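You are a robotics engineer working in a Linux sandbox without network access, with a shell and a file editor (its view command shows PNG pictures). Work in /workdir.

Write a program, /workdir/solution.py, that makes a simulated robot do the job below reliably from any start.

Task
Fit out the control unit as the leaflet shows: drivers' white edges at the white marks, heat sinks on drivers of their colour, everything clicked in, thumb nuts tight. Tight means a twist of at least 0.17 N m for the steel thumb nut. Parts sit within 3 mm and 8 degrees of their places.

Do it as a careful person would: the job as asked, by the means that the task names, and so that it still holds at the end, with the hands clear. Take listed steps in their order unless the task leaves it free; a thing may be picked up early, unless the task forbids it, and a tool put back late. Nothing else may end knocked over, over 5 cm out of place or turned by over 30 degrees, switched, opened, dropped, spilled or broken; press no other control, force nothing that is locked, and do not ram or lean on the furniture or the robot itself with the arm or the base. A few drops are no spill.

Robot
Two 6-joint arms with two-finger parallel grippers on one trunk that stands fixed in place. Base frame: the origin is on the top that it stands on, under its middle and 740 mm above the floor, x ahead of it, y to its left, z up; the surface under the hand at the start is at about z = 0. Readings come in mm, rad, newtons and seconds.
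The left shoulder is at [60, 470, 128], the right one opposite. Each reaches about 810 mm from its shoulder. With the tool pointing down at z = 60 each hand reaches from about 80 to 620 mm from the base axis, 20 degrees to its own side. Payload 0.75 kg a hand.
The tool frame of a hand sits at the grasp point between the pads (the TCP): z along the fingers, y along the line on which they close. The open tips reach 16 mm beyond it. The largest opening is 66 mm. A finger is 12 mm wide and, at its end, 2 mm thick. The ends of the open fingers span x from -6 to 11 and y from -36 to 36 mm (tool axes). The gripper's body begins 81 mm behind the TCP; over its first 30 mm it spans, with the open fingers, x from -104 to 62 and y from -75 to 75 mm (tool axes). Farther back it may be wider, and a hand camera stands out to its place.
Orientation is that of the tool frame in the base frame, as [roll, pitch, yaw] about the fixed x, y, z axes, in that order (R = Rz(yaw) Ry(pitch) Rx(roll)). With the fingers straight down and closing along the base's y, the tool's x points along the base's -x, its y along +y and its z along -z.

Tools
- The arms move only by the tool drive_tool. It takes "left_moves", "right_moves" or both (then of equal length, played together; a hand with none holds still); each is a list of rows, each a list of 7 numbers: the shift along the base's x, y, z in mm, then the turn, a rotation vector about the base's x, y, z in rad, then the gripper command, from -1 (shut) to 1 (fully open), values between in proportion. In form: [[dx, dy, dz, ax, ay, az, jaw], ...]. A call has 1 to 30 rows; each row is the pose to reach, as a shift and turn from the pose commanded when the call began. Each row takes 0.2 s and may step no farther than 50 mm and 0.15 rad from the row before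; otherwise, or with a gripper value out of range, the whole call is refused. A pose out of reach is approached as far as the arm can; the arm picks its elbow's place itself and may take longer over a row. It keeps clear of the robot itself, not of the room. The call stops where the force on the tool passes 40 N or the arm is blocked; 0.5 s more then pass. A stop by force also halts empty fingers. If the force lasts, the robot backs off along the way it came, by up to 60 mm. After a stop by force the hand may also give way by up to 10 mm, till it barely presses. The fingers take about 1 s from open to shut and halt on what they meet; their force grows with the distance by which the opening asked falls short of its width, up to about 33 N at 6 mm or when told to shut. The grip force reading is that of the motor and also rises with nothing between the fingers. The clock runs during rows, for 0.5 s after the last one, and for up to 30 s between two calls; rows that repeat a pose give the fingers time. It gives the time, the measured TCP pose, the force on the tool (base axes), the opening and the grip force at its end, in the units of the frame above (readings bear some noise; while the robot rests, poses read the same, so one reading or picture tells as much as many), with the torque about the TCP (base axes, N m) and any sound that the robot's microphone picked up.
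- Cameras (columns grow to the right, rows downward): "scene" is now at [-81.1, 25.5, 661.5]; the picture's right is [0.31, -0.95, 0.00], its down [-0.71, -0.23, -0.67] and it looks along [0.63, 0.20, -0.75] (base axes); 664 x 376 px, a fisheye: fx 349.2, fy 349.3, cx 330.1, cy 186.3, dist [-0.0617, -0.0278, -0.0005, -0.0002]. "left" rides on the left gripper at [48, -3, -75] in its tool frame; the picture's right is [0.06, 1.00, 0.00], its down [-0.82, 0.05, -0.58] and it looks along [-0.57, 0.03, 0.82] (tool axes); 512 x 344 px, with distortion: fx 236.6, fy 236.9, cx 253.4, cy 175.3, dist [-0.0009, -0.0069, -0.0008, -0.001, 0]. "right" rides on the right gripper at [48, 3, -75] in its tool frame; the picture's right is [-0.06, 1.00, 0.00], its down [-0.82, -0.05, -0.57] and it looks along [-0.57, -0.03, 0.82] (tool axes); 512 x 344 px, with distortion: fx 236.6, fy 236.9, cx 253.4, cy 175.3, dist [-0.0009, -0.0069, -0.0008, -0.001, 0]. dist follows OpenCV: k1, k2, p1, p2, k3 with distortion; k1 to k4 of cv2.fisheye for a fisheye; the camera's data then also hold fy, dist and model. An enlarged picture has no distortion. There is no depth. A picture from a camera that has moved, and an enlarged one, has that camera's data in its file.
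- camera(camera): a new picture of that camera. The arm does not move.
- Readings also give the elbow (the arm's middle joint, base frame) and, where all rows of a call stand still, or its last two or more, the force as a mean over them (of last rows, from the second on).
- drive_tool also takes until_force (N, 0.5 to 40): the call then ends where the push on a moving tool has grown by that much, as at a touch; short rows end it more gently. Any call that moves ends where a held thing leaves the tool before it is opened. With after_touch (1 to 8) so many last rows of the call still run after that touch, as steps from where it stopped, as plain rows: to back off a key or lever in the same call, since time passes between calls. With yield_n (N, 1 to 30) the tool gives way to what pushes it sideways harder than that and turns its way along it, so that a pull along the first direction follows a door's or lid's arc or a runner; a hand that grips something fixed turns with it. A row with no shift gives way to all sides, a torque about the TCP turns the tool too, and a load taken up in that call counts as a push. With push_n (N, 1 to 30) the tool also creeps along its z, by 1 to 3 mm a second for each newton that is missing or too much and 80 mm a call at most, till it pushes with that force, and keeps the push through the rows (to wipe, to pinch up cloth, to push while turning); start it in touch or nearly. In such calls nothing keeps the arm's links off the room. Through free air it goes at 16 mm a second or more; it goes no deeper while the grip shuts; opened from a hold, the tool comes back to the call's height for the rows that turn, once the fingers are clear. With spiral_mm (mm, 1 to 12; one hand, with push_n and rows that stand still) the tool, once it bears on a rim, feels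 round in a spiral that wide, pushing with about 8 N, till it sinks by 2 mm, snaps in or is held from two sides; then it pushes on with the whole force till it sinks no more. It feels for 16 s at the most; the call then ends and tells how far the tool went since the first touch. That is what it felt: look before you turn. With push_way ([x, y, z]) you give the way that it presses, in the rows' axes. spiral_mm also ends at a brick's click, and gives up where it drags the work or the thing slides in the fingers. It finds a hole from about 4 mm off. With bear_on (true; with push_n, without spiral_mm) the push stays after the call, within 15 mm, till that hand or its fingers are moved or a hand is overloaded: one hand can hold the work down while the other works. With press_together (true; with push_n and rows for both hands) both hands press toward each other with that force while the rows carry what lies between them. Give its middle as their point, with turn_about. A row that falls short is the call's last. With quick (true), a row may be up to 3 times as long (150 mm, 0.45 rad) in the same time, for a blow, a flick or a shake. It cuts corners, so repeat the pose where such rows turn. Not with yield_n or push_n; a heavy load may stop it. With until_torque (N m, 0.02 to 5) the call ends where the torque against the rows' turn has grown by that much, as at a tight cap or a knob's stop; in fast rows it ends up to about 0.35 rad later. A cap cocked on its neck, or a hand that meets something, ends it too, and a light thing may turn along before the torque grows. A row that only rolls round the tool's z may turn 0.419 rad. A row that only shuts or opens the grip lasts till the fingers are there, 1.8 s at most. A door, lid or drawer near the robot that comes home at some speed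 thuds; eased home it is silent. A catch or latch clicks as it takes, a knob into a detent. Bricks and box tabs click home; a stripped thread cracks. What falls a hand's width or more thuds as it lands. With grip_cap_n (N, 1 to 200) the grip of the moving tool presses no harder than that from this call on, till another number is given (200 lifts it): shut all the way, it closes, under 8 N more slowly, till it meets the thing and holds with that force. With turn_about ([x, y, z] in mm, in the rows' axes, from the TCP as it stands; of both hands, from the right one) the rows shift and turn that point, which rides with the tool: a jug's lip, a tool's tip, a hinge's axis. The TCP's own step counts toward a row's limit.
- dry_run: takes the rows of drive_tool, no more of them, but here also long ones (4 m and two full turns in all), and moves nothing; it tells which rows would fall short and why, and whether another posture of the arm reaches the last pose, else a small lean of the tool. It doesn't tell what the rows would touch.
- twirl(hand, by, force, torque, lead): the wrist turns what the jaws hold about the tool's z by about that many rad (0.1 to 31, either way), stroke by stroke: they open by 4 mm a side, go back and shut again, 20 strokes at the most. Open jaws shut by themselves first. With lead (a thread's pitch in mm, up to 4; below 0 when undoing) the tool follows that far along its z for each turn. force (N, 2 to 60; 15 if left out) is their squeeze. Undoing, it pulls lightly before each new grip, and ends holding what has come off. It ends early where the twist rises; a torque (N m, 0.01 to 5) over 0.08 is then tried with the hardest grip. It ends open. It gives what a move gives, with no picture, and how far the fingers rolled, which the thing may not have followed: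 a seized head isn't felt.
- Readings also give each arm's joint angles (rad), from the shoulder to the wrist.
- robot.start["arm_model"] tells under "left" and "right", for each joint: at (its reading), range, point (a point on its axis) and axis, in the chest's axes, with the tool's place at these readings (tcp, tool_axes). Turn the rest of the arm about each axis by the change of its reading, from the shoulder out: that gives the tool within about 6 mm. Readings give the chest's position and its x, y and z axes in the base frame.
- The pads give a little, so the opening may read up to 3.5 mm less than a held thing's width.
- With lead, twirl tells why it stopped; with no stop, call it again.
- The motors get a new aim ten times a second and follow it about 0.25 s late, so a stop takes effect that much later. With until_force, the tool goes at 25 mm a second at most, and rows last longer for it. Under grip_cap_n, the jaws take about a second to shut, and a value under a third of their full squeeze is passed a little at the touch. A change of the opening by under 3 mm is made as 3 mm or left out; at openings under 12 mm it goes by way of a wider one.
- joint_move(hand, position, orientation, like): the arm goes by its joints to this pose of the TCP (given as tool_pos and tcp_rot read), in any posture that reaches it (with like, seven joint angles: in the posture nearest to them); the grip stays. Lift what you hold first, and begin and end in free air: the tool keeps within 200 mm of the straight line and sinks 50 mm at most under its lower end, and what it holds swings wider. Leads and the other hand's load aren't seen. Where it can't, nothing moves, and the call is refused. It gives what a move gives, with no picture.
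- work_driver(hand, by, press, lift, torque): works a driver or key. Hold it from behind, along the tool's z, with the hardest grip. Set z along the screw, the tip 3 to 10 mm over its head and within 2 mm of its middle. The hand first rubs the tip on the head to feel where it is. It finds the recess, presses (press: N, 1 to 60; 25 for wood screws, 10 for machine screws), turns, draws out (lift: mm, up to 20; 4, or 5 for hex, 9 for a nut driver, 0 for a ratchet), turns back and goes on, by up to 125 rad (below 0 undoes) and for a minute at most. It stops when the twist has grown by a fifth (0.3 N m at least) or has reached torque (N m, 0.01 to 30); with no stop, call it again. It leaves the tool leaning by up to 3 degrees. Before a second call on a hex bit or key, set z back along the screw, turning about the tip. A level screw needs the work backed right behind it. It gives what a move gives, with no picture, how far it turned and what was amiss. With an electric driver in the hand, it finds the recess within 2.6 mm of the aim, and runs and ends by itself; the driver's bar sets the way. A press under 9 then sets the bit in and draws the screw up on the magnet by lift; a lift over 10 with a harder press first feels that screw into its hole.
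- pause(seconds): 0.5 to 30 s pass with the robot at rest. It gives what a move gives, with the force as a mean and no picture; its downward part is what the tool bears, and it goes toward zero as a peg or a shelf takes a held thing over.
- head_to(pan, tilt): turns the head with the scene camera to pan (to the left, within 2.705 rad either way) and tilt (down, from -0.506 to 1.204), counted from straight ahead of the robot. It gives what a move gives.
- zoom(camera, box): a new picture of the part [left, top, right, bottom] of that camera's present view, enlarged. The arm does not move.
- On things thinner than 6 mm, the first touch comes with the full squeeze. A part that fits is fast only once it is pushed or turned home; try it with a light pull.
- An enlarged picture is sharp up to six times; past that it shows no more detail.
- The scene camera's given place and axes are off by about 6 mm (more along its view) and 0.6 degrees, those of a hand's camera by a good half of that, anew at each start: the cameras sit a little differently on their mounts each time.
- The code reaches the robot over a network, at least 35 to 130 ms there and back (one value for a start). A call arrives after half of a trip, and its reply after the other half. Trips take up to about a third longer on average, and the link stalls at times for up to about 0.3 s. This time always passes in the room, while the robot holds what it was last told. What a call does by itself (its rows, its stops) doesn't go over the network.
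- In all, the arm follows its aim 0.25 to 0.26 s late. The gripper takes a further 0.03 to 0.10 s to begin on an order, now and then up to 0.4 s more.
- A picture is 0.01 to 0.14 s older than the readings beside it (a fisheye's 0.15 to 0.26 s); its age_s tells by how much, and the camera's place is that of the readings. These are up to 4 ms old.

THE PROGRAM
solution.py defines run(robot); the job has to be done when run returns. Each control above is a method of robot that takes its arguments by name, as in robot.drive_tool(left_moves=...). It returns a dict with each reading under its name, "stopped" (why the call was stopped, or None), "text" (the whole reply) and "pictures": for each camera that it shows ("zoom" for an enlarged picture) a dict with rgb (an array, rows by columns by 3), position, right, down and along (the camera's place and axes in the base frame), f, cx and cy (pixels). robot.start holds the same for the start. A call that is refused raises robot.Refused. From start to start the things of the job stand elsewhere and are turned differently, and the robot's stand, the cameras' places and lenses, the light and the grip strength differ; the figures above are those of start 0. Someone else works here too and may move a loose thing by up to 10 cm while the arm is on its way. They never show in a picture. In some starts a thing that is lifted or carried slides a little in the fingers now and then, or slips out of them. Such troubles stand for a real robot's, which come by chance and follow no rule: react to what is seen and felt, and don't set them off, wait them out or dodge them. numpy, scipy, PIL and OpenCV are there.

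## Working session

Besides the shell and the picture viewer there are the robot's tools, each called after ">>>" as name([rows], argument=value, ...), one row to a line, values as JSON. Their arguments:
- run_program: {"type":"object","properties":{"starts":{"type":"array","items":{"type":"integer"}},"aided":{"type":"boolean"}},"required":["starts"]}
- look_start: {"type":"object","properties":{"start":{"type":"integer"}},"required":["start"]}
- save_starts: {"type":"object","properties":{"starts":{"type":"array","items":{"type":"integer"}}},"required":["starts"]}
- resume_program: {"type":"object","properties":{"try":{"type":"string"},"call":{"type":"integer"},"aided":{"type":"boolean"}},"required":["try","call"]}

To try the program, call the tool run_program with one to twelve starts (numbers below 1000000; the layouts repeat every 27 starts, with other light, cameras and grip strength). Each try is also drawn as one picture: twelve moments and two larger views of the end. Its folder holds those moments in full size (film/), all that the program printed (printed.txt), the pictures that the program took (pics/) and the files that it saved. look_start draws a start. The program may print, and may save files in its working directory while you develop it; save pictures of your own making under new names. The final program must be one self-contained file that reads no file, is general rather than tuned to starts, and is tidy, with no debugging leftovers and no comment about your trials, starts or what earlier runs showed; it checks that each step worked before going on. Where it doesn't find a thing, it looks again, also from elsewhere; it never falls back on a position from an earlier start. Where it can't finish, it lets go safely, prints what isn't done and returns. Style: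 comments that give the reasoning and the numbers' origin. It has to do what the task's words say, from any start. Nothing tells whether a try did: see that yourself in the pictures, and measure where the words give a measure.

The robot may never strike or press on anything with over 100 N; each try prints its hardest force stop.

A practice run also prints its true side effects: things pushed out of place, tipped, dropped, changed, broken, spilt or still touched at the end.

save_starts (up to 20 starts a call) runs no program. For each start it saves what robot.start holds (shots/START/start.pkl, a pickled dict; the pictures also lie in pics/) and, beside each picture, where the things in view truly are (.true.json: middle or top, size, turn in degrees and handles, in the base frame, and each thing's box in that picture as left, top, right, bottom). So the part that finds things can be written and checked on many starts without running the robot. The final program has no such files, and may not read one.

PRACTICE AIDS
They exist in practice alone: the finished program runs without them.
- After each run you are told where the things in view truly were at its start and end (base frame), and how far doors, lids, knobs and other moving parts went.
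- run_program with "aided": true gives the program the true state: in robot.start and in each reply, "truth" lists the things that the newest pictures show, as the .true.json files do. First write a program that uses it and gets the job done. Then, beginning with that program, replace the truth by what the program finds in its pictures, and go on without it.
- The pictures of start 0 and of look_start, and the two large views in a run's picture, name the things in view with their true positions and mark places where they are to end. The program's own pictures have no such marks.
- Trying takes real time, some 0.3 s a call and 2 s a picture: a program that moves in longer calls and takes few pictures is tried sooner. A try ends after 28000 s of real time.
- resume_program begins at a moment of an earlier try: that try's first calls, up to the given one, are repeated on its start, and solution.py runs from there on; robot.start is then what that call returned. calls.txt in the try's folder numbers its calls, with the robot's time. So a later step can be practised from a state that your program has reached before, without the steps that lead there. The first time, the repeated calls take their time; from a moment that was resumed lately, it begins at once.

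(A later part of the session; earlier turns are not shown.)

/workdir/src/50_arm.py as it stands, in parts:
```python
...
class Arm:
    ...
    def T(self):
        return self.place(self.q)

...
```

```bash
cd /workdir && cat lg.sh; cat dev/harness.py; cat dev/x_all.py; grep -E 'TROUBLE|REPORT|FAILED|PLAN|PART|ASIDE|SPIRAL|sounds' runs/050_start13/printed.txt | cut -c1-150 | head -130
```

```text
#!/bin/bash
# lg.sh run from to [regex]
awk -v a=$2 -v b=$3 '{n=substr($1,2)+0; if ($1 !~ /^\[/ || (n>=a && n<=b)) print}' runs/$1*/printed.txt | grep -E "${4:-.}" | grep -vE "rested|travel|settle|would fall short" | sed -E 's/ +/ /g; s/\[ /[/g; s/ \]/]/g' | cut -c1-${W:-170}

# ======== dev harness
import pickle, base64, time, traceback, zlib
np.set_printoptions(precision=2,suppress=True,linewidth=200)
LAST=[0]; LIMIT=[300]; CALLS=[0]; MOVES=[]; VIEWS=[]; ROOM=[None]
TROUBLES=[]
def log(*a):
    if a[0]=='TROUBLE': TROUBLES.append(a)
    print(f'[{CALLS[0]}]',*[np.round(x,2) if isinstance(x,(float,np.floating)) else x for x in a],flush=True)
class Counting:
    def __init__(s,r): s._r=r; s.start=r.start; s.Refused=r.Refused
    def __getattr__(s,n):
        f=getattr(s._r,n)
        def g(**k):
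            CALLS[0]+=1; r=f(**k)
            if r.get('stopped'): log('STOPPED',n,r['stopped'][:130])
            t=r.get('text','') if n!='dry_run' else ''
            if CALLS[0]-LAST[0]>LIMIT[0]: raise SystemError('dev limit')
            if r.get('heard'): log('HEARD',r['heard'])
            if 'short' in t: log('TEXT',[l[-110:] for l in t.split('\n') if 'short' in l])
            if r.get('truth'): TRUTH.update({t['name']:t for t in r['truth']})
            return r
        return g
TRUTH={}
_follow=Arm.follow
def follow(self,aims,**o):
    r=_follow(self,aims,**o); MOVES.append((CALLS[0],self.side,self.aim.copy(),self.q.copy(),self.lead.copy(),self.reading('force'),self.offsets)); return r
Arm.follow=follow
_look=Arm.look
def look(self,*a,**k):
    v=_look(self,*a,**k); v.call=CALLS[0]
    VIEWS.append(dict(call=CALLS[0],side=self.side,T=v.T,tool=self.T,opening=self.opening,tint=self.tint,held=self.held and ROOM[0].parts.index(self.held),grip=self.grip,unit=ROOM[0].unit,f=v.f,c=v.centre)); return v
Arm.look=look
SH={'fuse':FUSE_RACK,'driver':DRIVER_RACK}
def state(room):
    d={k:v for k,v in room.__dict__.items() if k not in('link','arms','parts','racks','fixed')}
    d['racks']={k:room.racks[v] for k,v in SH.items() if v in room.racks}
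    d['parts']=[{k:v for k,v in p.__dict__.items() if k!='shape'} for p in room.parts]
    d['arms']=[dict({k:v for k,v in a.__dict__.items() if k not in('link','lens','held','grasp')},held=a.held and room.parts.index(a.held),
                    grasp=getattr(a,'grasp',None) and tuple(a.grasp),lens={k:v for k,v in a.lens.items() if k!='rgb'}) for a in room.arms]
    d['call']=CALLS[0]; return d
def checkpoint(room,name=''):
    for t in TRUTH.values():
        if name and name.split()[0] in t['name']+' white black orange'*(t['name'] in('relay','square fan','fan bridge')) and name.split()[-1] in t['name']: log('TRUE',t['name'],carry(inv(room.unit),t['centre']),'yaw',round(wrap(t['yaw']*DEG-yaw_of(room.unit))/DEG),'tilt',t['tilt'])
    LAST[0]=CALLS[0]; pickle.dump(state(room),open(f'state_{CALLS[0]}.pkl','wb')); log('CHECKPOINT',name)
def truly(room,side,word):
    r=room.link.robot.camera(camera=side)
    for t in r.get('truth',[]):
        if (word in t['name'] and t['centre'][2]>30) or t['name']=='control unit': log('TRUE',t['name'],t['centre'],t['yaw'],'tilt',t['tilt'],t.get('foot_top_z'))
def restore(cls,robot,d):
    room=cls.__new__(cls); room.link=Link(robot); room.parts=parts_in_order(); LAST[0]=CALLS[0]=d['call']
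    room.fixed=[(ARM_BASE, shift(*place[:2])) for place in SHOULDER.values()] + [(HEAD_POST, EYE)]
    room.__dict__.update({k:v for k,v in d.items() if k not in('arms','parts','racks','call')}); room.racks={SH[k]:v for k,v in d['racks'].items()}
    for p,e in zip(room.parts,d['parts']): p.__dict__.update({k:v for k,v in e.items() if k not in("seat","rim")})
    room.arms=[]
    for e in d['arms']:
        a=Arm.__new__(Arm); a.rests=0; a.bias=np.zeros(6); a.__dict__.update(e); a.link=room.link; a.lens=dict(e['lens'],rgb=np.zeros((344,512,3),'u1')); a.held=None if e['held'] is None else room.parts[e['held']]
        if e.get('grasp'): a.grasp=Grasp(*e['grasp'])
        room.arms.append(a)
    return room
def harness(robot,cls,body):
    robot=Counting(robot); t0=time.time()
    try:
        if STATE: room=ROOM[0]=restore(cls,robot,pickle.loads(base64.b64decode(STATE)))
        else:
            room=ROOM[0]=cls(robot); room.set_up(); room.link.do('pause',seconds=.5); checkpoint(room,'set up')
        body(room)
    except Exception: print("EXC",[l.strip() for l in traceback.format_exc().split("\n") if l.startswith("  File") or (l and l[0]!=" ")][-7:])
    pickle.dump(dict(moves=MOVES,views=VIEWS),open('dev.pkl','wb')); log('END real',time.time()-t0,'cpu',time.process_time(),'sim',room.link.last['t'])
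LIMIT[0]=450
def body(room):
    report=[]
    for k,part in enumerate(room.parts):
        if part.fitted or (part.kind=='sink' and not room.parts[k-4].fitted) or (k>14 and not room.parts[14].fitted): continue
        c=CALLS[0]; n=len(TROUBLES)
        try: room.install(part)
        except (Trouble,SystemError) as e:
            log('FAILED',part.name,e); LAST[0]=CALLS[0]; room.clear_hands()
        room.link.do('pause',seconds=.5); checkpoint(room,part.name); report.append(f"{k}:{CALLS[0]-c}{'!'*(len(TROUBLES)-n)}{'' if part.fitted else ' FAILED'}")
    room.clear_hands(); room.link.robot.camera(camera='scene'); print('\n'*3+' '*1500); print('REPORT',' '.join(report))
def run(robot): harness(robot,Job,body)
[77] PLAN red driver 3 left 0 0.96 1.99 left 0.96 3.02
[112]   sounds ['snap']
[196] PLAN green driver 2 left 1 50.96 60.69 left 50.96 60.15
[211] ASIDE green driver [420.  150.    5.8]
[219] PLAN green driver 3 left 0 0.0 0.23 left 0.0 5.2
[245]   sounds ['snap']
[247] PLAN blue driver 3 left 0 0.96 1.46 left 0.96 6.87
[260] TROUBLE the fingers shut to 0.0 mm on the blue driver
[263] PLAN blue driver 3 left 0 0.0 0.26 left 0.0 8.53
[267] TROUBLE the blue driver is not where it was
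[285] PLAN blue driver 3 left 0 0.0 0.23 left 0.0 8.52
[312]   sounds []
[425] PLAN purple driver 3 left 0 2.88 4.01 left 2.88 5.89
[517] PLAN purple driver 3 left 0 1.92 3.63 left 1.92 8.51
[553]   sounds ['snap']
[555] PLAN red sink 3 left 1 0.0 0.2 left 0.0 4.69
[581]   sounds ['snap']
[583] PLAN green sink 3 left 1 0.0 0.08 left 0.0 5.93
[610]   sounds ['snap']
[612] PLAN blue sink 3 left 0 1.96 2.38 left 1.96 7.83
[641]   sounds ['snap']
[643] PLAN purple sink 3 left 1 2.88 4.19 left 2.88 4.31
[676]   sounds ['snap']
[678] PLAN red fuse 3 right 1 20.0 25.23 left 0.0 0.05
[685] PLAN red fuse 3 right 1 20.96 25.81 left 0.0 0.05
[737] SPIRAL t: 869.4
[744]   sounds ['snap']
[745] TROUBLE the unit is not where it was
[764] PLAN red fuse 3 right 1 22.88 24.45 left 0.0 0.04
[769] PLAN red fuse 3 left 0 0.0 0.19 left 0.0 0.04
[775] PLAN red fuse 3 left 0 0.0 1.22 left 0.0 0.04
[779] TROUBLE the red fuse looks different from each side
[782] PLAN red fuse 3 left 0 0.0 0.18 left 0.0 0.04
[803] TROUBLE the unit is not where it was
[835] SPIRAL t: 1055.4
[842]   sounds []
[868] TROUBLE stopped in row 13 (left hand): the force on the tool passed its limit at 40 N (the readings are from after the stop); the commanded pose
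[893] TROUBLE stopped in row 16 (left hand): the force on the tool passed its limit at 45 N (the readings are from after the stop); the commanded pose
[912] PLAN blue fuse 3 right 1 21.92 22.85 left 0.0 0.05
[969]   sounds ['snap']
[971] PLAN yellow fuse 3 right 1 20.96 21.21 left 0.0 0.05
[1031]   sounds []
[1050] TROUBLE the yellow fuse has not clicked in
[1053] PLAN yellow fuse 3 left 0 0.0 0.25 left 0.0 0.05
[1074] TROUBLE the fingers shut to 8.7 mm on the yellow fuse
[1077] PLAN yellow fuse 3 left 0 0.0 0.57 left 0.0 0.05
[1082] PLAN yellow fuse 3 left 0 0.0 2.82 left 0.0 0.05
[1105] TROUBLE the unit is not where it was
[1142]   sounds ['snap']
[1144] PLAN white relay 2 left 1 51.92 56.47 left 51.92 58.11
[1148] TROUBLE the white relay is not where it was
[1167] PLAN white relay 2 left 1 51.92 56.46 left 51.92 58.06
[1172] TROUBLE the white relay is not where it was
[1191] PLAN white relay 2 left 2 53.84 57.07 left 53.84 63.87
[1196] TROUBLE the white relay is not where it was
[1215] PLAN white relay 2 left 1 22.88 29.15 left 22.88 29.94
[1221] TROUBLE the white relay is not where it was
[1241] PLAN white relay 2 left 1 22.88 28.99 left 22.88 29.97
[1247] TROUBLE the white relay is not where it was
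[1267] PLAN white relay 2 left 1 22.88 29.11 left 22.88 29.95
[1273] TROUBLE the white relay is not where it was
[1293] PLAN white relay 2 left 1 22.88 28.99 left 22.88 29.97
[1299] TROUBLE the white relay is not where it was
[1319] PLAN white relay 2 left 1 22.88 29.06 left 22.88 29.97
[1325] TROUBLE the white relay is not where it was
[1345] PLAN white relay 2 left 1 22.88 29.3 left 22.88 29.88
[1351] TROUBLE the white relay is not where it was
[1371] PLAN white relay 2 left 1 22.88 29.12 left 22.88 29.94
[1377] TROUBLE the white relay is not where it was
[1377] FAILED white relay the white relay is not where it was
[1383] PLAN green block 3 right 1 21.92 23.69 left 0.0 0.03
[1441]   sounds ['snap']
[1471] TROUBLE stopped in row 8 (left hand): the force on the tool passed its limit at 40 N (the readings are from after the stop); the commanded pose
[1516] TROUBLE stopped in row 4 (left hand): the force on the tool passed its limit at 40 N (the readings are from after the stop); the commanded pose
[1590] PLAN orange block 2 left 0 0.96 1.6 left 0.96 3.98
[1594] PLAN orange block 3 left 0 0.0 0.23 left 0.0 0.02
[1598] TROUBLE the orange block is not where it was
[1641] TROUBLE stopped in row 20 (left hand): the force on the tool passed its limit at 40 N (the readings are from after the stop); the commanded pos
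[1738] TROUBLE no hand can take the orange block where it lies
[1787] PLAN orange block 3 right 1 21.92 22.8 left 0.0 0.02
[1797] TROUBLE the orange block is not where it was
[1888] TROUBLE no hand can take the orange block where it lies
[1894] FAILED orange block dev limit
[1901] PLAN orange bridge 3 left 1 0.0 0.15 left 0.0 0.12
[1946] TROUBLE stopped in row 5 (left hand): the arm was blocked (hand on something outside); the commanded pose is now the measured one
[1960] TROUBLE stopped in row 5 (left hand): the arm was blocked; the commanded pose is now the measured one
[1974] TROUBLE stopped in row 5 (left hand): the arm was blocked (hand on something outside); the commanded pose is now the measured one
[1988] TROUBLE stopped in row 5 (left hand): the arm was blocked; the commanded pose is now the measured one
[2002] TROUBLE stopped in row 5 (left hand): the arm was blocked (hand on something outside); the commanded pose is now the measured one
[2016] TROUBLE stopped in row 5 (left hand): the arm was blocked; the commanded pose is now the measured one
[2030] TROUBLE stopped in row 5 (left hand): the arm was blocked (hand on something outside); the commanded pose is now the measured one
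[2044] TROUBLE stopped in row 5 (left hand): the arm was blocked (hand on something outside); the commanded pose is now the measured one
[2058] TROUBLE stopped in row 5 (left hand): the arm was blocked (hand on something outside); the commanded pose is now the measured one
[2072] TROUBLE stopped in row 5 (left hand): the arm was blocked; the commanded pose is now the measured one
[2072] FAILED steel nut stopped in row 5 (left hand): the arm was blocked; the commanded pose is now the measured one
[2082] TROUBLE no hand can take the steel nut where it lies
[2093] TROUBLE no hand can take the steel nut where it lies
[2104] TROUBLE no hand can take the steel nut where it lies
[2115] TROUBLE no hand can take the steel nut where it lies
[2126] TROUBLE no hand can take the steel nut where it lies
[2140] TROUBLE stopped in row 5 (left hand): the arm was blocked; the commanded pose is now the measured one
[2154] TROUBLE stopped in row 5 (left hand): the arm was blocked (hand on something outside); the commanded pose is now the measured one
[2168] TROUBLE stopped in row 5 (left hand): the arm was blocked (hand on something outside); the commanded pose is now the measured one
[2179] TROUBLE no hand can take the steel nut where it lies
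[2190] TROUBLE no hand can take the steel nut where it lies
[2190] FAILED steel nut no hand can take the steel nut where it lies
[2256] TROUBLE no hand can take the black fan where it lies
[2290] TROUBLE no hand can take the black fan where it lies
[2323] TROUBLE no hand can take the black fan where it lies
[2352] PLAN black fan 2 left 2 60.56 73.76 left 60.56 65.82
[2356] TROUBLE the black fan is not where it was
[2393] PLAN black fan 3 left 1 1.92 8.34 left 1.92 2.83
[2398] TROUBLE the black fan is not where it was
[2436] PLAN black fan 3 left 1 1.92 8.93 left 1.92 2.83
[2441] TROUBLE the black fan is not where it was
[2647] FAILED black fan dev limit
REPORT 0:37 1:133 2:80!! 3:228 4:28 5:29 6:31 7:35 8:180!!! 9:113!! 10:173!!! 11:239!!!!!!!!!! FAILED 12:60 13:458!!!!!!! FAILED 14:34 15:142!!!!!!!!!
```

```bash
cd /workdir && ls runs/050_start13 | grep -v state_ | head -20; ls runs/050_start13/film | head -20; ls runs/050_start13/pics | wc -l; W=170 ./lg.sh 050_start13 710 760 '^\[' | head -70
```

```text
calls.txt
dev.pkl
film
film.png
pics
printed.txt
solution.py
00_0s.png
01_180s.png
02_427s.png
03_946s.png
04_1286s.png
05_1817s.png
06_2008s.png
07_2485s.png
08_2868s.png
09_3922s.png
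10_4104s.png
11_4403s.png
1112
[712] giver 0.63 474 [0.57 0.46 -1.44 0.2 -0.34 -0.14]
[712] given 0.6 203 [1.18 0.15 -0.27 -0.45 -0.35 -0.65]
[714] giver 0.62 428 [-0.37 0.12 0. -0.19 0.04 -0.06]
[714] given 0.56 256 [1.31 0.32 -0.26 -0.43 -1.37 -1.43]
[714] trim [-3.2 -1.43 20.38]
[716] trim [-0.26 1.39 -2.38]
[716] at part [0.06 -0.62 0.28 -1.39 0.44 0.14] [-3.3, 4.5, 1.2]
[717] shut 3.8 31.0 [1.7 0.12 0.76 -1.39 0.51 -0.24]
[721] held red fuse 0.61 155 [-0.89 -0.02 0.27 -0.3 -0.76 -0.09] opening 3.8
[721] before 0.2
[726] miss [1.82 -5.98 -0.01 -3.79 -1.89 0.37] 40.72
[727] trim [2.26 -6.42 -1.16]
[728] trim [-3.46 -2.51 1.03]
[729] unit 0.6 325 [-0.21 0.35 0.22 0.22 0.07 -0.08] z -0.22
[729] held red fuse 0.47 152 [-0.51 0.32 0.42 1.21 -3.06 0.08] opening 3.8
[729] before 0.55
[729] held again 0.58 161 [-1.6 -0.05 1.63 -0.29 -2.14 -0.19]
[729] miss [-0.26 -0.98 0. 0.23 0.48 0.07] 4.0
[729] miss [-0.26 -0.98 0. 0.23 0.48 0.07] 4.0
[729] trim [-3.25 -3.55 2.25]
[730] trim [-3.27 -3.55 -2.68]
[731] trim [-1.41 1.53 -2.36]
[732] unit 0.61 335 [-0. 0.09 0.05 0.07 0.04 0.02] z -0.17
[732] held red fuse 0.47 151 [-0.47 0.28 0.31 1.01 -2.79 0.22] opening 3.8
[732] before 0.57
[732] held again 0.61 158 [-1.88 0.1 2.05 0.38 -2.41 0.11]
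[732] miss [-0.46 0.2 -0. 0.48 0.41 -0.18] 3.6
[733] height [-0.07 0.77 6.54 0.52 0.44 -0.24] [-1.5, 2.3, 4.0]
[734] height [-0.15 0.88 6.04 0.53 0.44 -0.24] [-0.9, 1.8, 5.2]
[735] press 8 [2.2, -2.3, 10.1] [326.67 79.34 58.99]
[735] height [-0.17 0.54 5.25 0.42 0.39 -0.24] [2.2, -2.3, 10.1]
[737] SPIRAL t: 869.4
[737] height [1.92 -7.98 2.25 2.53 1.29 -0.21] [1.2, -1.0, 1.5]
[738] press 8 [0.8, -1.3, 17.3] [323.15 87.97 55.76]
[739] press 13 [-0.1, -0.8, 18.5] [323.12 87.96 55.68]
[740] press 18 [0.2, -1.6, 21.5] [323.11 87.96 55.58]
[741] HEARD snap
[741] press 22 [4.0, -4.8, 27.4] [322.84 88.33 53.79]
[742] height [2.65 -9.82 0.23 1.29 0.7 -0.09] [-0.5, 0.6, 0.4]
[744] sounds ['snap']
[745] unit 0.25 280 [0.07 -0.84 0.79 -0.11 -0.12 0.2] z -0.15
[745] TROUBLE the unit is not where it was
```

View /workdir/runs/050_start13/film.png

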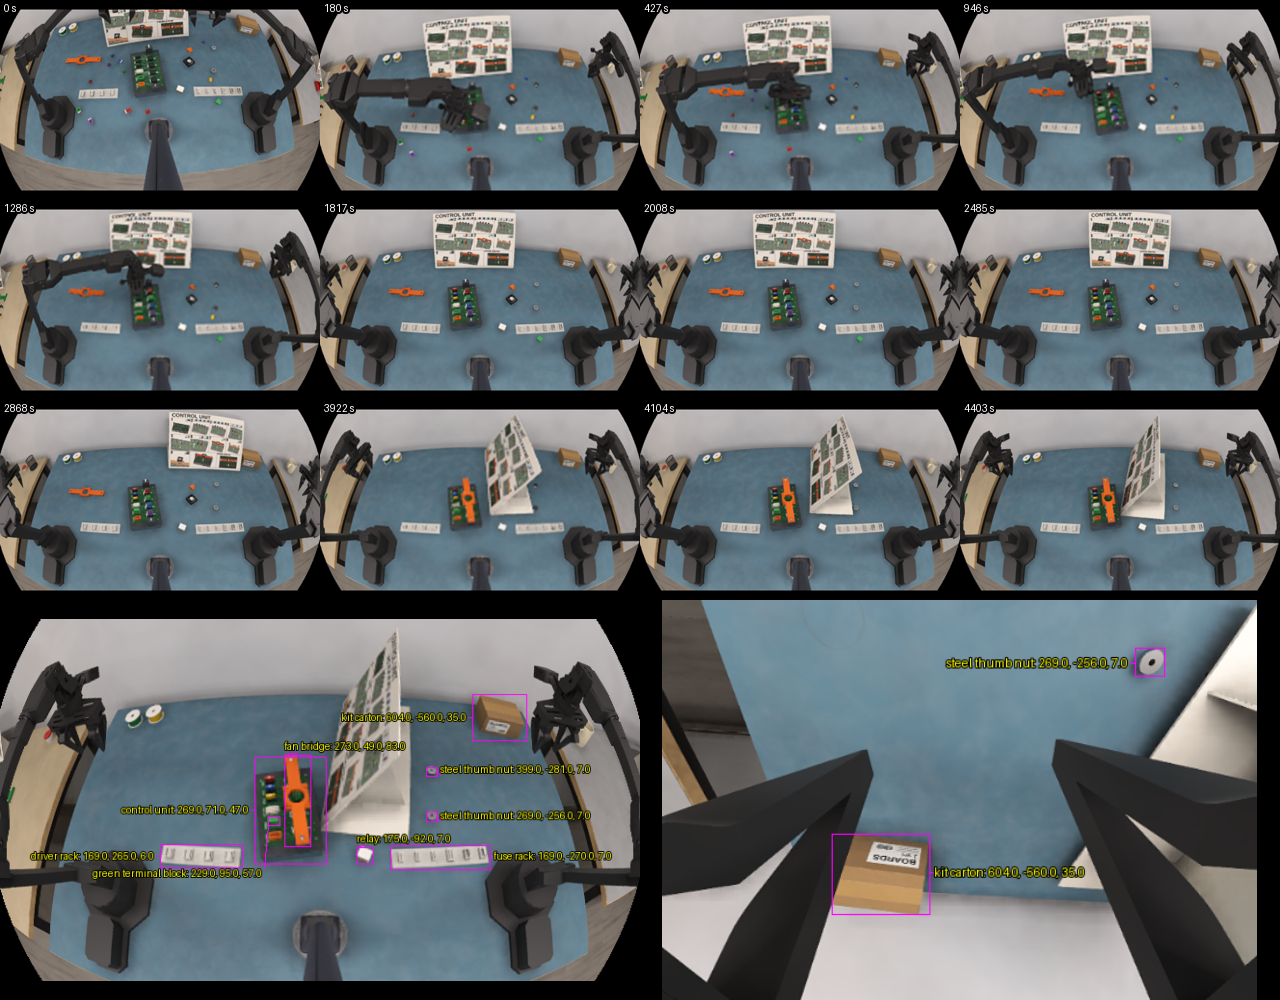

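```bash
cd /workdir && cat src/55_survey.py; grep -nE "^ *(13[89][0-9]|14[0-9][0-9]) " runs/050_start13/calls.txt | head -3;  W=150 ./lg.sh 050_start13 1143 1175 '^\[' | head -30
```

```text
# ------------------------------------------------------------------ the table, as the scene camera shows it

AREA = np.array([[-60, -640], [700, 640]])      # corners of the stretch of table that is searched
PLAN_SCALE = 1.5                                # pixels per mm, about what the enlarged pictures resolve


def scene_box(lens, points):
    """The box of the fisheye's picture that holds these points."""
    K = np.array([[lens['f'], 0, lens['cx']], [0, lens['fy'], lens['cy']], [0, 0, 1]])
    X = carry(inv(picture_pose(lens)), points)[None]
    at = cv2.fisheye.projectPoints(X, np.zeros(3), np.zeros(3), K, np.array(lens['dist'], float))[0][0]
    size = lens['rgb'].shape[1::-1]
    return [*np.clip(at.min(0), 0, size), *np.clip(at.max(0), 0, size)]


def stitched(lens, tiles):
    """Joins enlarged pictures into one view from the same place that looks straight down: a plan of the table."""
    origin, tint = np.array(lens['position'], float), View(lens, EYE).tint
    height, width = ((AREA[1] - AREA[0]) * PLAN_SCALE).astype(int)
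    T = pose([[0, -1, 0], [-1, 0, 0], [0, 0, -1]], origin)
    f, (cy, cx) = origin[2] * PLAN_SCALE, (AREA[1] - origin[:2]) * PLAN_SCALE
    total, weights = np.zeros((height, width, 3), np.float32), np.full((height, width), 1e-3, np.float32)
    for tile in tiles:
        H = (np.array([[tile['f'], 0, tile['cx']], [0, tile['f'], tile['cy']], [0, 0, 1]]) @ picture_pose(tile)[:3, :3].T
             @ T[:3, :3] @ np.linalg.inv([[f, 0, cx], [0, f, cy], [0, 0, 1]]))
        weight = np.outer(*(np.hanning(n) for n in tile['rgb'].shape[:2])).astype(np.float32) ** 2 * 1e6
        rgb = (tile['rgb'] / View(tile, EYE, tint).gain * np.exp(tint)).astype(np.float32)
        weight, rgb = (cv2.warpPerspective(image, H, (width, height), flags=cv2.INTER_LINEAR | cv2.WARP_INVERSE_MAP)
                       for image in (weight, rgb))
        total += rgb * weight[..., None]
        weights += weight
    return View({'rgb': total / weights[..., None], 'f': f, 'cx': cx, 'cy': cy}, T, tint)


def shared_out(things, fits):
    """Pairs things with fits from their rows, no two from the same column, for the greatest merit in all."""
    rows, columns = linear_sum_assignment(np.array([[merit(found) for found in row] for row in fits]), maximize=True)
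    return [(things[row], fits[row][column]) for row, column in zip(rows, columns)]


class Survey:
    """Finds things in a plan of the table by what its colours leave unexplained."""

    CELL = 2.0

    def __init__(self, plan):
        self.plan, size = plan, 1 / (self.CELL * PLAN_SCALE)
        self.like = likeness(cv2.resize(plan.rgb, None, fx=size, fy=size, interpolation=cv2.INTER_AREA), plan.gain)
        self.rays = plan.rays((np.indices(self.like.shape[:2]).reshape(2, -1).T[:, ::-1] + 0.5) / size - 0.5)
        # Only what lies on the mat counts, not the floor beside the table.
        mat = cv2.erode((self.like[..., 0, 0] > 0.6).astype(np.uint8), np.ones((7, 7)))
        beside = cv2.fillConvexPoly(np.ones(mat.shape, np.float32), cv2.convexHull(cv2.findNonZero(mat)), 0)
        self.ground, self.known = np.maximum(self.like[..., 0, :].max(2), beside), []
        # What reaches past the far end of the plan is the leaflet, a carton or the like.
        _, number = cv2.connectedComponents(cv2.morphologyEx((self.ground < 0.5).astype(np.uint8), cv2.MORPH_OPEN, np.ones((9, 9))))
        self.clutter = grown(np.isin(number, number[:6][number[:6] > 0]) & (self.places()[..., 0] > 600), 3)

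    def places(self, height=0.0):
        """Where each cell's ray comes down to that height."""
        origin = self.plan.origin
        return (origin + self.rays * (height - origin[2]) / self.rays[:, 2:]).reshape(*self.ground.shape, 3)

    def explain(self, shape, T, wholly=False, doubt=5.0):
        """From now on the colours of this body, or all that it covers, no longer count."""
        _, paint, _, body = (a.reshape(*self.ground.shape, -1)[..., 0] for a in cast([(shape, T)], self.plan.origin, self.rays))
        for p in np.unique(paint[body == 0]):
            covered = grown((paint == p) & (body == 0), doubt / self.CELL)
            self.ground = np.maximum(self.ground, covered * (1 if wholly else self.like[..., p, :].max(2)))
        self.known.append((shape, T))

    def excess(self, paint):
        return np.maximum(self.like[..., PAINT_NO[paint], :].max(2) - self.ground, 0) * ~self.clutter

    def peaks(self, paint, width, height, count):
        """The places, at that height, where a square so wide holds most of the paint."""
        cells = 2 * round(width / self.CELL / 2) + 1
        amount, places = cv2.GaussianBlur(cv2.blur(self.excess(paint), (cells, cells)), (0, 0), cells / 5), []
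        while len(places) < count and amount.max() > 0.03:
            at = np.unravel_index(amount.argmax(), amount.shape)
            places.append(self.places(height)[at])
            cv2.circle(amount, (int(at[1]), int(at[0])), int(1.2 * cells), 0, -1)
        return places

    def pale(self):
        return self.like[..., PAINT_NO['white'], 0] - self.ground > 0.25

    def leaflet(self):
        """Its foot is the longest straight line with white behind it and none before it."""
        points, feet = self.places()[self.pale()], []
        for yaw in np.arange(-60, 60, 0.5) * DEG:
            counts = np.histogram(points @ rz(yaw)[:, 0], 500, (0, 1000))[0]
            rise = np.convolve(counts, [1, 1, 1, 0, -1, -1, -1], 'same')
            feet.append((rise.max(), yaw, 2.0 * rise.argmax()))
        rise, yaw, distance = max(feet)
        if rise * self.CELL ** 2 / 6 < 220:
            raise Trouble('the leaflet is not in view')
        across, along, _ = (points @ rz(yaw)).T
        along = along[(across > distance) & (across < distance + 8)]
        middles = np.arange(-600, 600, 2)
        inside = np.array([(np.abs(along - middle) < 215).sum() for middle in middles])
        return pose(rz(yaw)) @ shift(distance, np.median(middles[inside == inside.max()]))

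    def unit(self):
        """Also corrects the camera's height, which the unit's apparent size tells."""
        found = self.best(UNIT, self.peaks('pcb', 100, PCB_TOP, 2), 1, 30, 10)
        if found:
            found = fit(self.plan, UNIT, found.T, stiffness([10, 10, 10, 0.5, 0.5, 3]), 3)
        if not found or found.score < 0.3:
            raise Trouble('the unit is not in view')
        self.plan.T = shift(z=-found.T[2, 3]) @ self.plan.T
        return flat(*found.T[:2, 3], yaw_of(found.T))

    def best(self, shape, places, turns, spread, rise=3.0):
        """The best fit of something large that stands on the table near one of these places."""
        fits = [locate(self.plan, shape, [flat(*place[:2], yaw) for yaw in np.arange(0, 360 / turns, 6) * DEG], spread,
                       [6, 6, rise, 0.5, 0.5, 5], self.known) for place in places]
        return max(fits, key=merit, default=None)

    def racks(self):
        """Each rack with its pose."""
        _, _, sizes, middles = cv2.connectedComponentsWithStats(grown(self.pale(), 2).astype(np.uint8))
        large = [k for k in np.argsort(-sizes[:, cv2.CC_STAT_AREA])[1:5] if sizes[k, cv2.CC_STAT_AREA] * self.CELL ** 2 > 3000]
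        places = [self.places()[int(middles[k, 1]), int(middles[k, 0])] for k in large]
        shapes = (FUSE_RACK, DRIVER_RACK)
        fits = [[self.best(shape, [place], 1, 40) for place in places] for shape in shapes]
        return [(shape, found.T) for shape, found in shared_out(shapes, fits) if found.share > 0.3]

    def parts(self, parts, unit_pose):
        """Gives each of these parts the best of the spots of its colour, no two parts the same spot."""
        origin = self.plan.origin
        for colour in dict.fromkeys(part.colour for part in parts):
            rivals, spots = [part for part in parts if part.colour == colour], []
            for place in self.peaks(colour, max(part.shape.radius for part in rivals) * 1.1, 8, len(rivals) + 5):
                # What shows against the unit's top has fallen onto it.
                higher = spot_under(place + (origin - place) * PCB_TOP / (origin[2] - 8), unit_pose)
                spots.append(higher if higher[2] else place * [1, 1, 0])
            fits = [[locate(self.plan, part.shape, part.usual_poses(spot), 12, [4, 4, 3, 8, 8, 10], self.known, tries=3)
                     for spot in spots] for part in rivals]
            for part in rivals:
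                part.hints = part.hints[:1] + spots[:len(rivals) + 2]
            yield from shared_out(rivals, fits)
1380:1380 2039.8 s drive_tool
1381:1381 2044.5 s drive_tool
1382:1382 2046.1 s drive_tool
[1143] unit 0.71 446 [-0.54 1.57 0.05 0.03 0.02 -0.85] z -0.3
[1143] seated scores [0.68 0.68 0.47 0.7 0.63 0.68 0.59]
[1143] seated yellow fuse 0.68 319 [-0.14 0.5 0.86 -1.05 0.41 0.31]
[1144] TRUE yellow blade fuse [-16.04 -35.68 56.36] yaw 0 tilt 4
[1144] CHECKPOINT yellow fuse
[1144] PLAN white relay 2 left 1 51.92 56.47 left 51.92 58.11
[1148] see white relay 24 0.1 0.58 [541.22 -20.08 6.81] moved [-1.04 -33.99 0.1] tilt 0.26
[1148] see white relay 300 0.15 0.57 [536.87 -11.18 13.88] moved [-5.38 -25.09 7.17] tilt 42.34
[1148] TROUBLE the white relay is not where it was
[1167] PLAN white relay 2 left 1 51.92 56.46 left 51.92 58.06
[1172] see white relay 24 0.11 0.59 [540.91 -20.48 6.91] moved [-1.58 -34.37 0.21] tilt 0.15
[1172] see white relay 300 0.23 0.55 [540.29 -10.2 21.95] moved [-2.2 -24.09 15.25] tilt 31.98
[1172] TROUBLE the white relay is not where it was
```

```bash
cd /workdir && W=150 ./lg.sh 050_start13 1440 1600 '^\[' | grep -vE "trim|before" | head -60; sed -n '1445,1475p' runs/050_start13/calls.txt | cut -c1-100
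```

```text
[1441] sounds ['snap']
[1442] unit 0.7 483 [-0.09 -0.06 0.11 -0.07 0.04 -0.07] z -0.21
[1442] seated scores [0.67 0.67 0.26 0.65 0.67 0.64 0.67]
[1442] seated green block 0.67 469 [0.03 -0.24 0.65 -0.2 0.09 0.08]
[1443] TRUE green terminal block [43.58 -35.83 57.29] yaw -180 tilt 0
[1443] CHECKPOINT green block
[1448] see orange block 24 0.16 0.62 [584.85 -106.11 5.79] moved [33.94 -44.07 -2.21] tilt 11.37
[1448] see orange block 300 0.26 0.6 [583.7 -118.04 14.55] moved [32.79 -56. 6.55] tilt 26.1
[1455] see orange block 24 0.13 0.15 [635.68 -445.09 6.74] moved [8.98 78.72 -1.26] tilt 5.59
[1455] see orange block 300 0.23 0.15 [633.23 -447.55 8.95] moved [6.52 76.25 0.95] tilt 5.45
[1459] see orange block 24 0.3 0.16 [573.02 -502.05 7.51] moved [-31.88 7.88 -0.49] tilt 2.27
[1459] see orange block 300 0.25 0.3 [570.41 -496.46 15.89] moved [-34.49 13.47 7.89] tilt 0.9
[1465] see orange block 24 0.28 0.34 [542.02 189.77 9.89] moved [-15.33 33.89 1.89] tilt 16.38
[1465] see orange block 300 0.28 0.54 [541.32 178.26 16.17] moved [-16.02 22.38 8.17] tilt 41.04
[1469] rack 0.05 623 [-1.21 1.03 0.06 0. -0. -0.02]
[1469] see orange block 24 0.36 0.64 [592.72 3.44 2.51] moved [-75.78 -12.03 -5.49] tilt 7.02
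[1469] see orange block 300 0.26 0.65 [595.62 5.53 2.35] moved [-72.88 -9.94 -5.65] tilt 3.49
[1471] STOPPED drive_tool stopped in row 8 (left hand): the force on the tool passed its limit at 40 N (the readings are from after the stop); the com
[1471] TROUBLE stopped in row 8 (left hand): the force on the tool passed its limit at 40 N (the readings are from after the stop); the commanded pose
[1495] see orange block 24 0.21 0.48 [583.58 -121.16 6.2] moved [32.68 -59.12 -1.8] tilt 0.24
[1495] see orange block 300 0.25 0.47 [578.93 -113.89 12.07] moved [28.03 -51.85 4.07] tilt 48.44
[1501] see orange block 24 0.23 0.16 [633.04 -444.75 6.69] moved [4.32 79.08 -1.31] tilt 5.18
[1501] see orange block 300 0.23 0.16 [631.88 -447.3 8.93] moved [3.15 76.53 0.93] tilt 5.46
[1507] see orange block 24 0.28 0.34 [541.09 190.96 11.41] moved [-16.29 31.1 3.41] tilt 16.68
[1507] see orange block 300 0.3 0.5 [545.06 179.02 8.49] moved [-12.32 19.16 0.49] tilt 6.85
[1512] see orange block 24 0.3 0.18 [573.21 -502.25 6.8] moved [-33.72 7.71 -1.2] tilt 2.96
[1512] see orange block 300 0.32 0.34 [566.31 -497.41 20.65] moved [-40.62 12.55 12.65] tilt 24.27
[1516] STOPPED drive_tool stopped in row 4 (left hand): the force on the tool passed its limit at 40 N (the readings are from after the stop); the com
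[1516] TROUBLE stopped in row 4 (left hand): the force on the tool passed its limit at 40 N (the readings are from after the stop); the commanded pose
[1540] see orange block 24 0.19 0.47 [583.93 -132.52 5.4] moved [33.02 -70.47 -2.6] tilt 0.19
[1540] see orange block 300 0.36 0.48 [576.97 -134.94 12.99] moved [26.07 -72.9 4.99] tilt 38.22
[1547] see orange block 24 0.15 0.14 [633.51 -443.44 7.06] moved [6.78 80.38 -0.94] tilt 0.77
[1547] see orange block 300 0.23 0.15 [632.15 -446.25 9.2] moved [5.42 77.57 1.2] tilt 4.68
[1554] see orange block 24 0.26 0.36 [542.53 173.14 7.32] moved [-14.84 33.1 -0.68] tilt 11.7
[1554] see orange block 300 0.31 0.55 [541.37 161.64 15.4] moved [-16. 21.6 7.4] tilt 40.51
[1558] see orange block 24 0.33 0.37 [547.43 199.68 10.65] moved [-21.83 2.18 2.65] tilt 12.07
[1558] see orange block 300 0.25 0.54 [567.56 147.24 13.78] moved [-1.7 -50.27 5.78] tilt 42.14
[1562] rack 0.07 688 [-0.28 -1.84 0.17 0. -0. -0.]
[1562] see orange block 24 0.31 0.66 [606.9 -8.66 11.24] moved [-59.79 3.35 3.24] tilt 5.12
[1562] see orange block 300 0.28 0.67 [606.09 -9.49 12.75] moved [-60.61 2.52 4.75] tilt 22.45
[1567] rack 0.1 580 [1.6 0.72 0.39 -0. -0. -0.]
[1567] see orange block 24 0.26 0.53 [670.14 -143.15 7.31] moved [1.85 -51.16 -0.69] tilt 9.12
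[1567] see orange block 300 0.45 1.05 [668.98 -138.7 9.57] moved [0.69 -46.71 1.57] tilt 33.89
[1573] rack 0.09 878 [-0. 0.28 -0. 0. -0. 0.02]
[1573] see orange block 24 0.2 0.46 [766.77 37.23 5.26] moved [101.67 -30.74 -2.74] tilt 13.76
[1573] see orange block 300 0.18 0.53 [616.79 -2.24 13.94] moved [-48.31 -70.22 5.94] tilt 25.13
[1578] rack 0.88 552 [1.58 -1.99 2.03 -0. -0.01 0.]
[1578] see orange block 24 0.0 -1.04 [144.97 183.7 5.95] moved [-35.02 -78.24 -2.05] tilt 1.67
[1578] see orange block 300 0.09 -0.81 [195.64 351.52 10.74] moved [15.65 89.57 2.74] tilt 10.82
[1582] rack 0.92 292 [-0.12 -0.05 -2.76 -0. 0. 0.]
[1582] see orange block 24 0.0 -0.48 [178.24 102.75 6.] moved [-1.57 -79.2 -2.] tilt 0.0
[1582] see orange block 300 0.0 -0.73 [199.99 108.37 11.92] moved [20.18 -73.57 3.92] tilt 0.49
[1586] rack 0.92 380 [0.35 -0.3 -2.46 0. -0.01 -0.01]
[1586] see orange block 24 0.18 -0.2 [161.06 428.28 5.99] moved [-19.11 86.33 -2.01] tilt 12.33
[1586] see orange block 300 0.17 -0.01 [166.32 430.66 11.29] moved [-13.85 88.71 3.29] tilt 3.84
[1590] see orange block 24 0.0 -0.32 [234.19 95.03 49.06] moved [-43.72 28.77 -1.14] tilt 7.3
[1590] see orange block 300 0.61 0.37 [210.08 88.1 52.91] moved [-67.83 21.83 2.71] tilt 4.48
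[1590] PLAN orange block 2 left 0 0.96 1.6 left 0.96 3.98
[1594] see orange block 24 0.17 0.06 [206.44 95.71 50.08] moved [-3.64 7.62 -2.83] tilt 5.98
[1594] see orange block 300 0.48 0.23 [206.25 99.46 62.3] moved [-3.83 11.36 9.39] tilt 4.11
1445 2164.9 s drive_tool
1446 2165.8 s drive_tool
1447 2166.9 s drive_tool
1448 2167.1 s zoom
1449 2173.5 s drive_tool
1450 2175.3 s drive_tool
1451 2176.7 s drive_tool
1452 2181.4 s drive_tool
1453 2182.2 s drive_tool
1454 2183.4 s drive_tool
1455 2183.5 s zoom
1456 2186.0 s drive_tool
1457 2188.8 s drive_tool
1458 2190.0 s drive_tool
1459 2190.1 s zoom
1460 2196.3 s drive_tool
1461 2197.4 s drive_tool
1462 2202.0 s drive_tool
1463 2202.8 s drive_tool
1464 2204.0 s drive_tool
1465 2204.1 s zoom
1466 2206.5 s drive_tool
1467 2211.0 s drive_tool
1468 2212.2 s drive_tool
1469 2212.3 s zoom
1470 2214.7 s drive_tool
1471 2216.8 s drive_tool
1472 2217.8 s drive_tool
1473 2219.6 s drive_tool
1474 2220.6 s drive_tool
1475 2225.3 s drive_tool
```

```bash
cd /workdir && cat dev/t5.py | head -60; cat > /tmp/a.py <<'E'
import pickle,glob,numpy as np,sys
np.set_printoptions(precision=0,suppress=True,linewidth=200)
for f in sorted(glob.glob(f'runs/{sys.argv[1]}/state_*.pkl'),key=lambda f:int(f.split('_')[-1][:-4])):
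    d=pickle.load(open(f,'rb'))
    y=lambda T:(T[:2,3],round(np.degrees(np.arctan2(T[1,0],T[0,0]))))
    print(d['call'],'unit',*y(d['unit']),'leaf',*y(d['leaflet']),{k:T[:2,3] for k,T in d['racks'].items()},'relay',None if d['parts'][11]['T'] is None else d['parts'][11]['T'][:3,3])
E
python3 /tmp/a.py 050_start13
```

```text
exec(open('dev/common.py').read())
def survey_run(run,verbose=True):
    room=Room.__new__(Room); room.parts=parts_in_order(); room.arms=[]; room.fixed=[(ARM_BASE, shift(*place[:2])) for place in SHOULDER.values()] + [(HEAD_POST, EYE)]
    plan=load_plan(run); room.plan_view=lambda:plan; old=Survey.parts; out=[]
    def parts(self,ps):
        for p,f in old(self,ps): out.append((p,f)); yield p,f
    Survey.parts=parts; room.survey(); Survey.parts=old
    if verbose:
        for p,f in out: print(p.name,carry(f.T,p.shape.middle).round(),f'sc {f.score:.2f} gain {f.gain:.0f} sh {f.share:.2f}')
    return room,plan,out
if __name__=='__main__':
    room,plan,out=survey_run(sys.argv[1])
    cv2.imwrite('m.png',draw(plan,room.bodies()[:-3],up=1,gain=1)[0:1000,0:1800])
77 unit [261.  40.] -172 leaf [ 154. -275.] 0 {'fuse': array([ 600., -613.]), 'driver': array([180., 262.])} relay None
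114 unit [261.  40.] -172 leaf [ 154. -275.] 0 {'fuse': array([ 600., -613.]), 'driver': array([180., 262.])} relay None
247 unit [261.  40.] -172 leaf [ 154. -275.] 0 {'fuse': array([ 600., -613.]), 'driver': array([180., 262.])} relay None
327 unit [262.  39.] -172 leaf [ 154. -275.] 0 {'fuse': array([ 600., -613.]), 'driver': array([180., 262.])} relay None
555 unit [261.  40.] -172 leaf [ 154. -275.] 0 {'fuse': array([ 600., -613.]), 'driver': array([180., 262.])} relay None
583 unit [261.  41.] -172 leaf [ 154. -275.] 0 {'fuse': array([ 600., -613.]), 'driver': array([177., 260.])} relay None
612 unit [262.  40.] -172 leaf [ 154. -275.] 0 {'fuse': array([ 600., -613.]), 'driver': array([177., 260.])} relay None
643 unit [262.  40.] -172 leaf [ 154. -275.] 0 {'fuse': array([ 600., -613.]), 'driver': array([177., 260.])} relay None
678 unit [261.  40.] -172 leaf [ 154. -275.] 0 {'fuse': array([ 600., -613.]), 'driver': array([177., 260.])} relay None
858 unit [279.  55.] -172 leaf [ 154. -275.] 0 {'fuse': array([614.,  38.]), 'driver': array([180., 262.])} relay None
971 unit [279.  56.] -172 leaf [528.  46.] 0 {'fuse': array([ 178., -274.]), 'driver': array([180., 262.])} relay [175. -92.   8.]
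1144 unit [278.  66.] -171 leaf [ 156. -275.] 0 {'fuse': array([674.,  25.]), 'driver': array([180., 262.])} relay [551.  13.   6.]
1383 unit [278.  66.] -171 leaf [ 156. -275.] 0 {'fuse': array([668.,  15.]), 'driver': array([180., 262.])} relay [551.  -7.   6.]
1443 unit [278.  66.] -171 leaf [ 156. -275.] 0 {'fuse': array([668.,  15.]), 'driver': array([180., 262.])} relay [551.  -7.   6.]
1901 unit [278.  66.] -171 leaf [ 156. -275.] 0 {'fuse': array([643., -72.]), 'driver': array([178., 260.])} relay None
1935 unit [278.  66.] -171 leaf [ 156. -275.] 0 {'fuse': array([643., -72.]), 'driver': array([178., 260.])} relay None
2077 unit [278.  66.] -171 leaf [ 156. -275.] 0 {'fuse': array([643., -72.]), 'driver': array([178., 260.])} relay None
2196 unit [278.  66.] -171 leaf [ 156. -275.] 0 {'fuse': array([643., -72.]), 'driver': array([178., 260.])} relay None
2652 unit [278.  66.] -171 leaf [ 429. -253.] 60 {'fuse': array([ 176., -273.]), 'driver': array([178., 260.])} relay None
```

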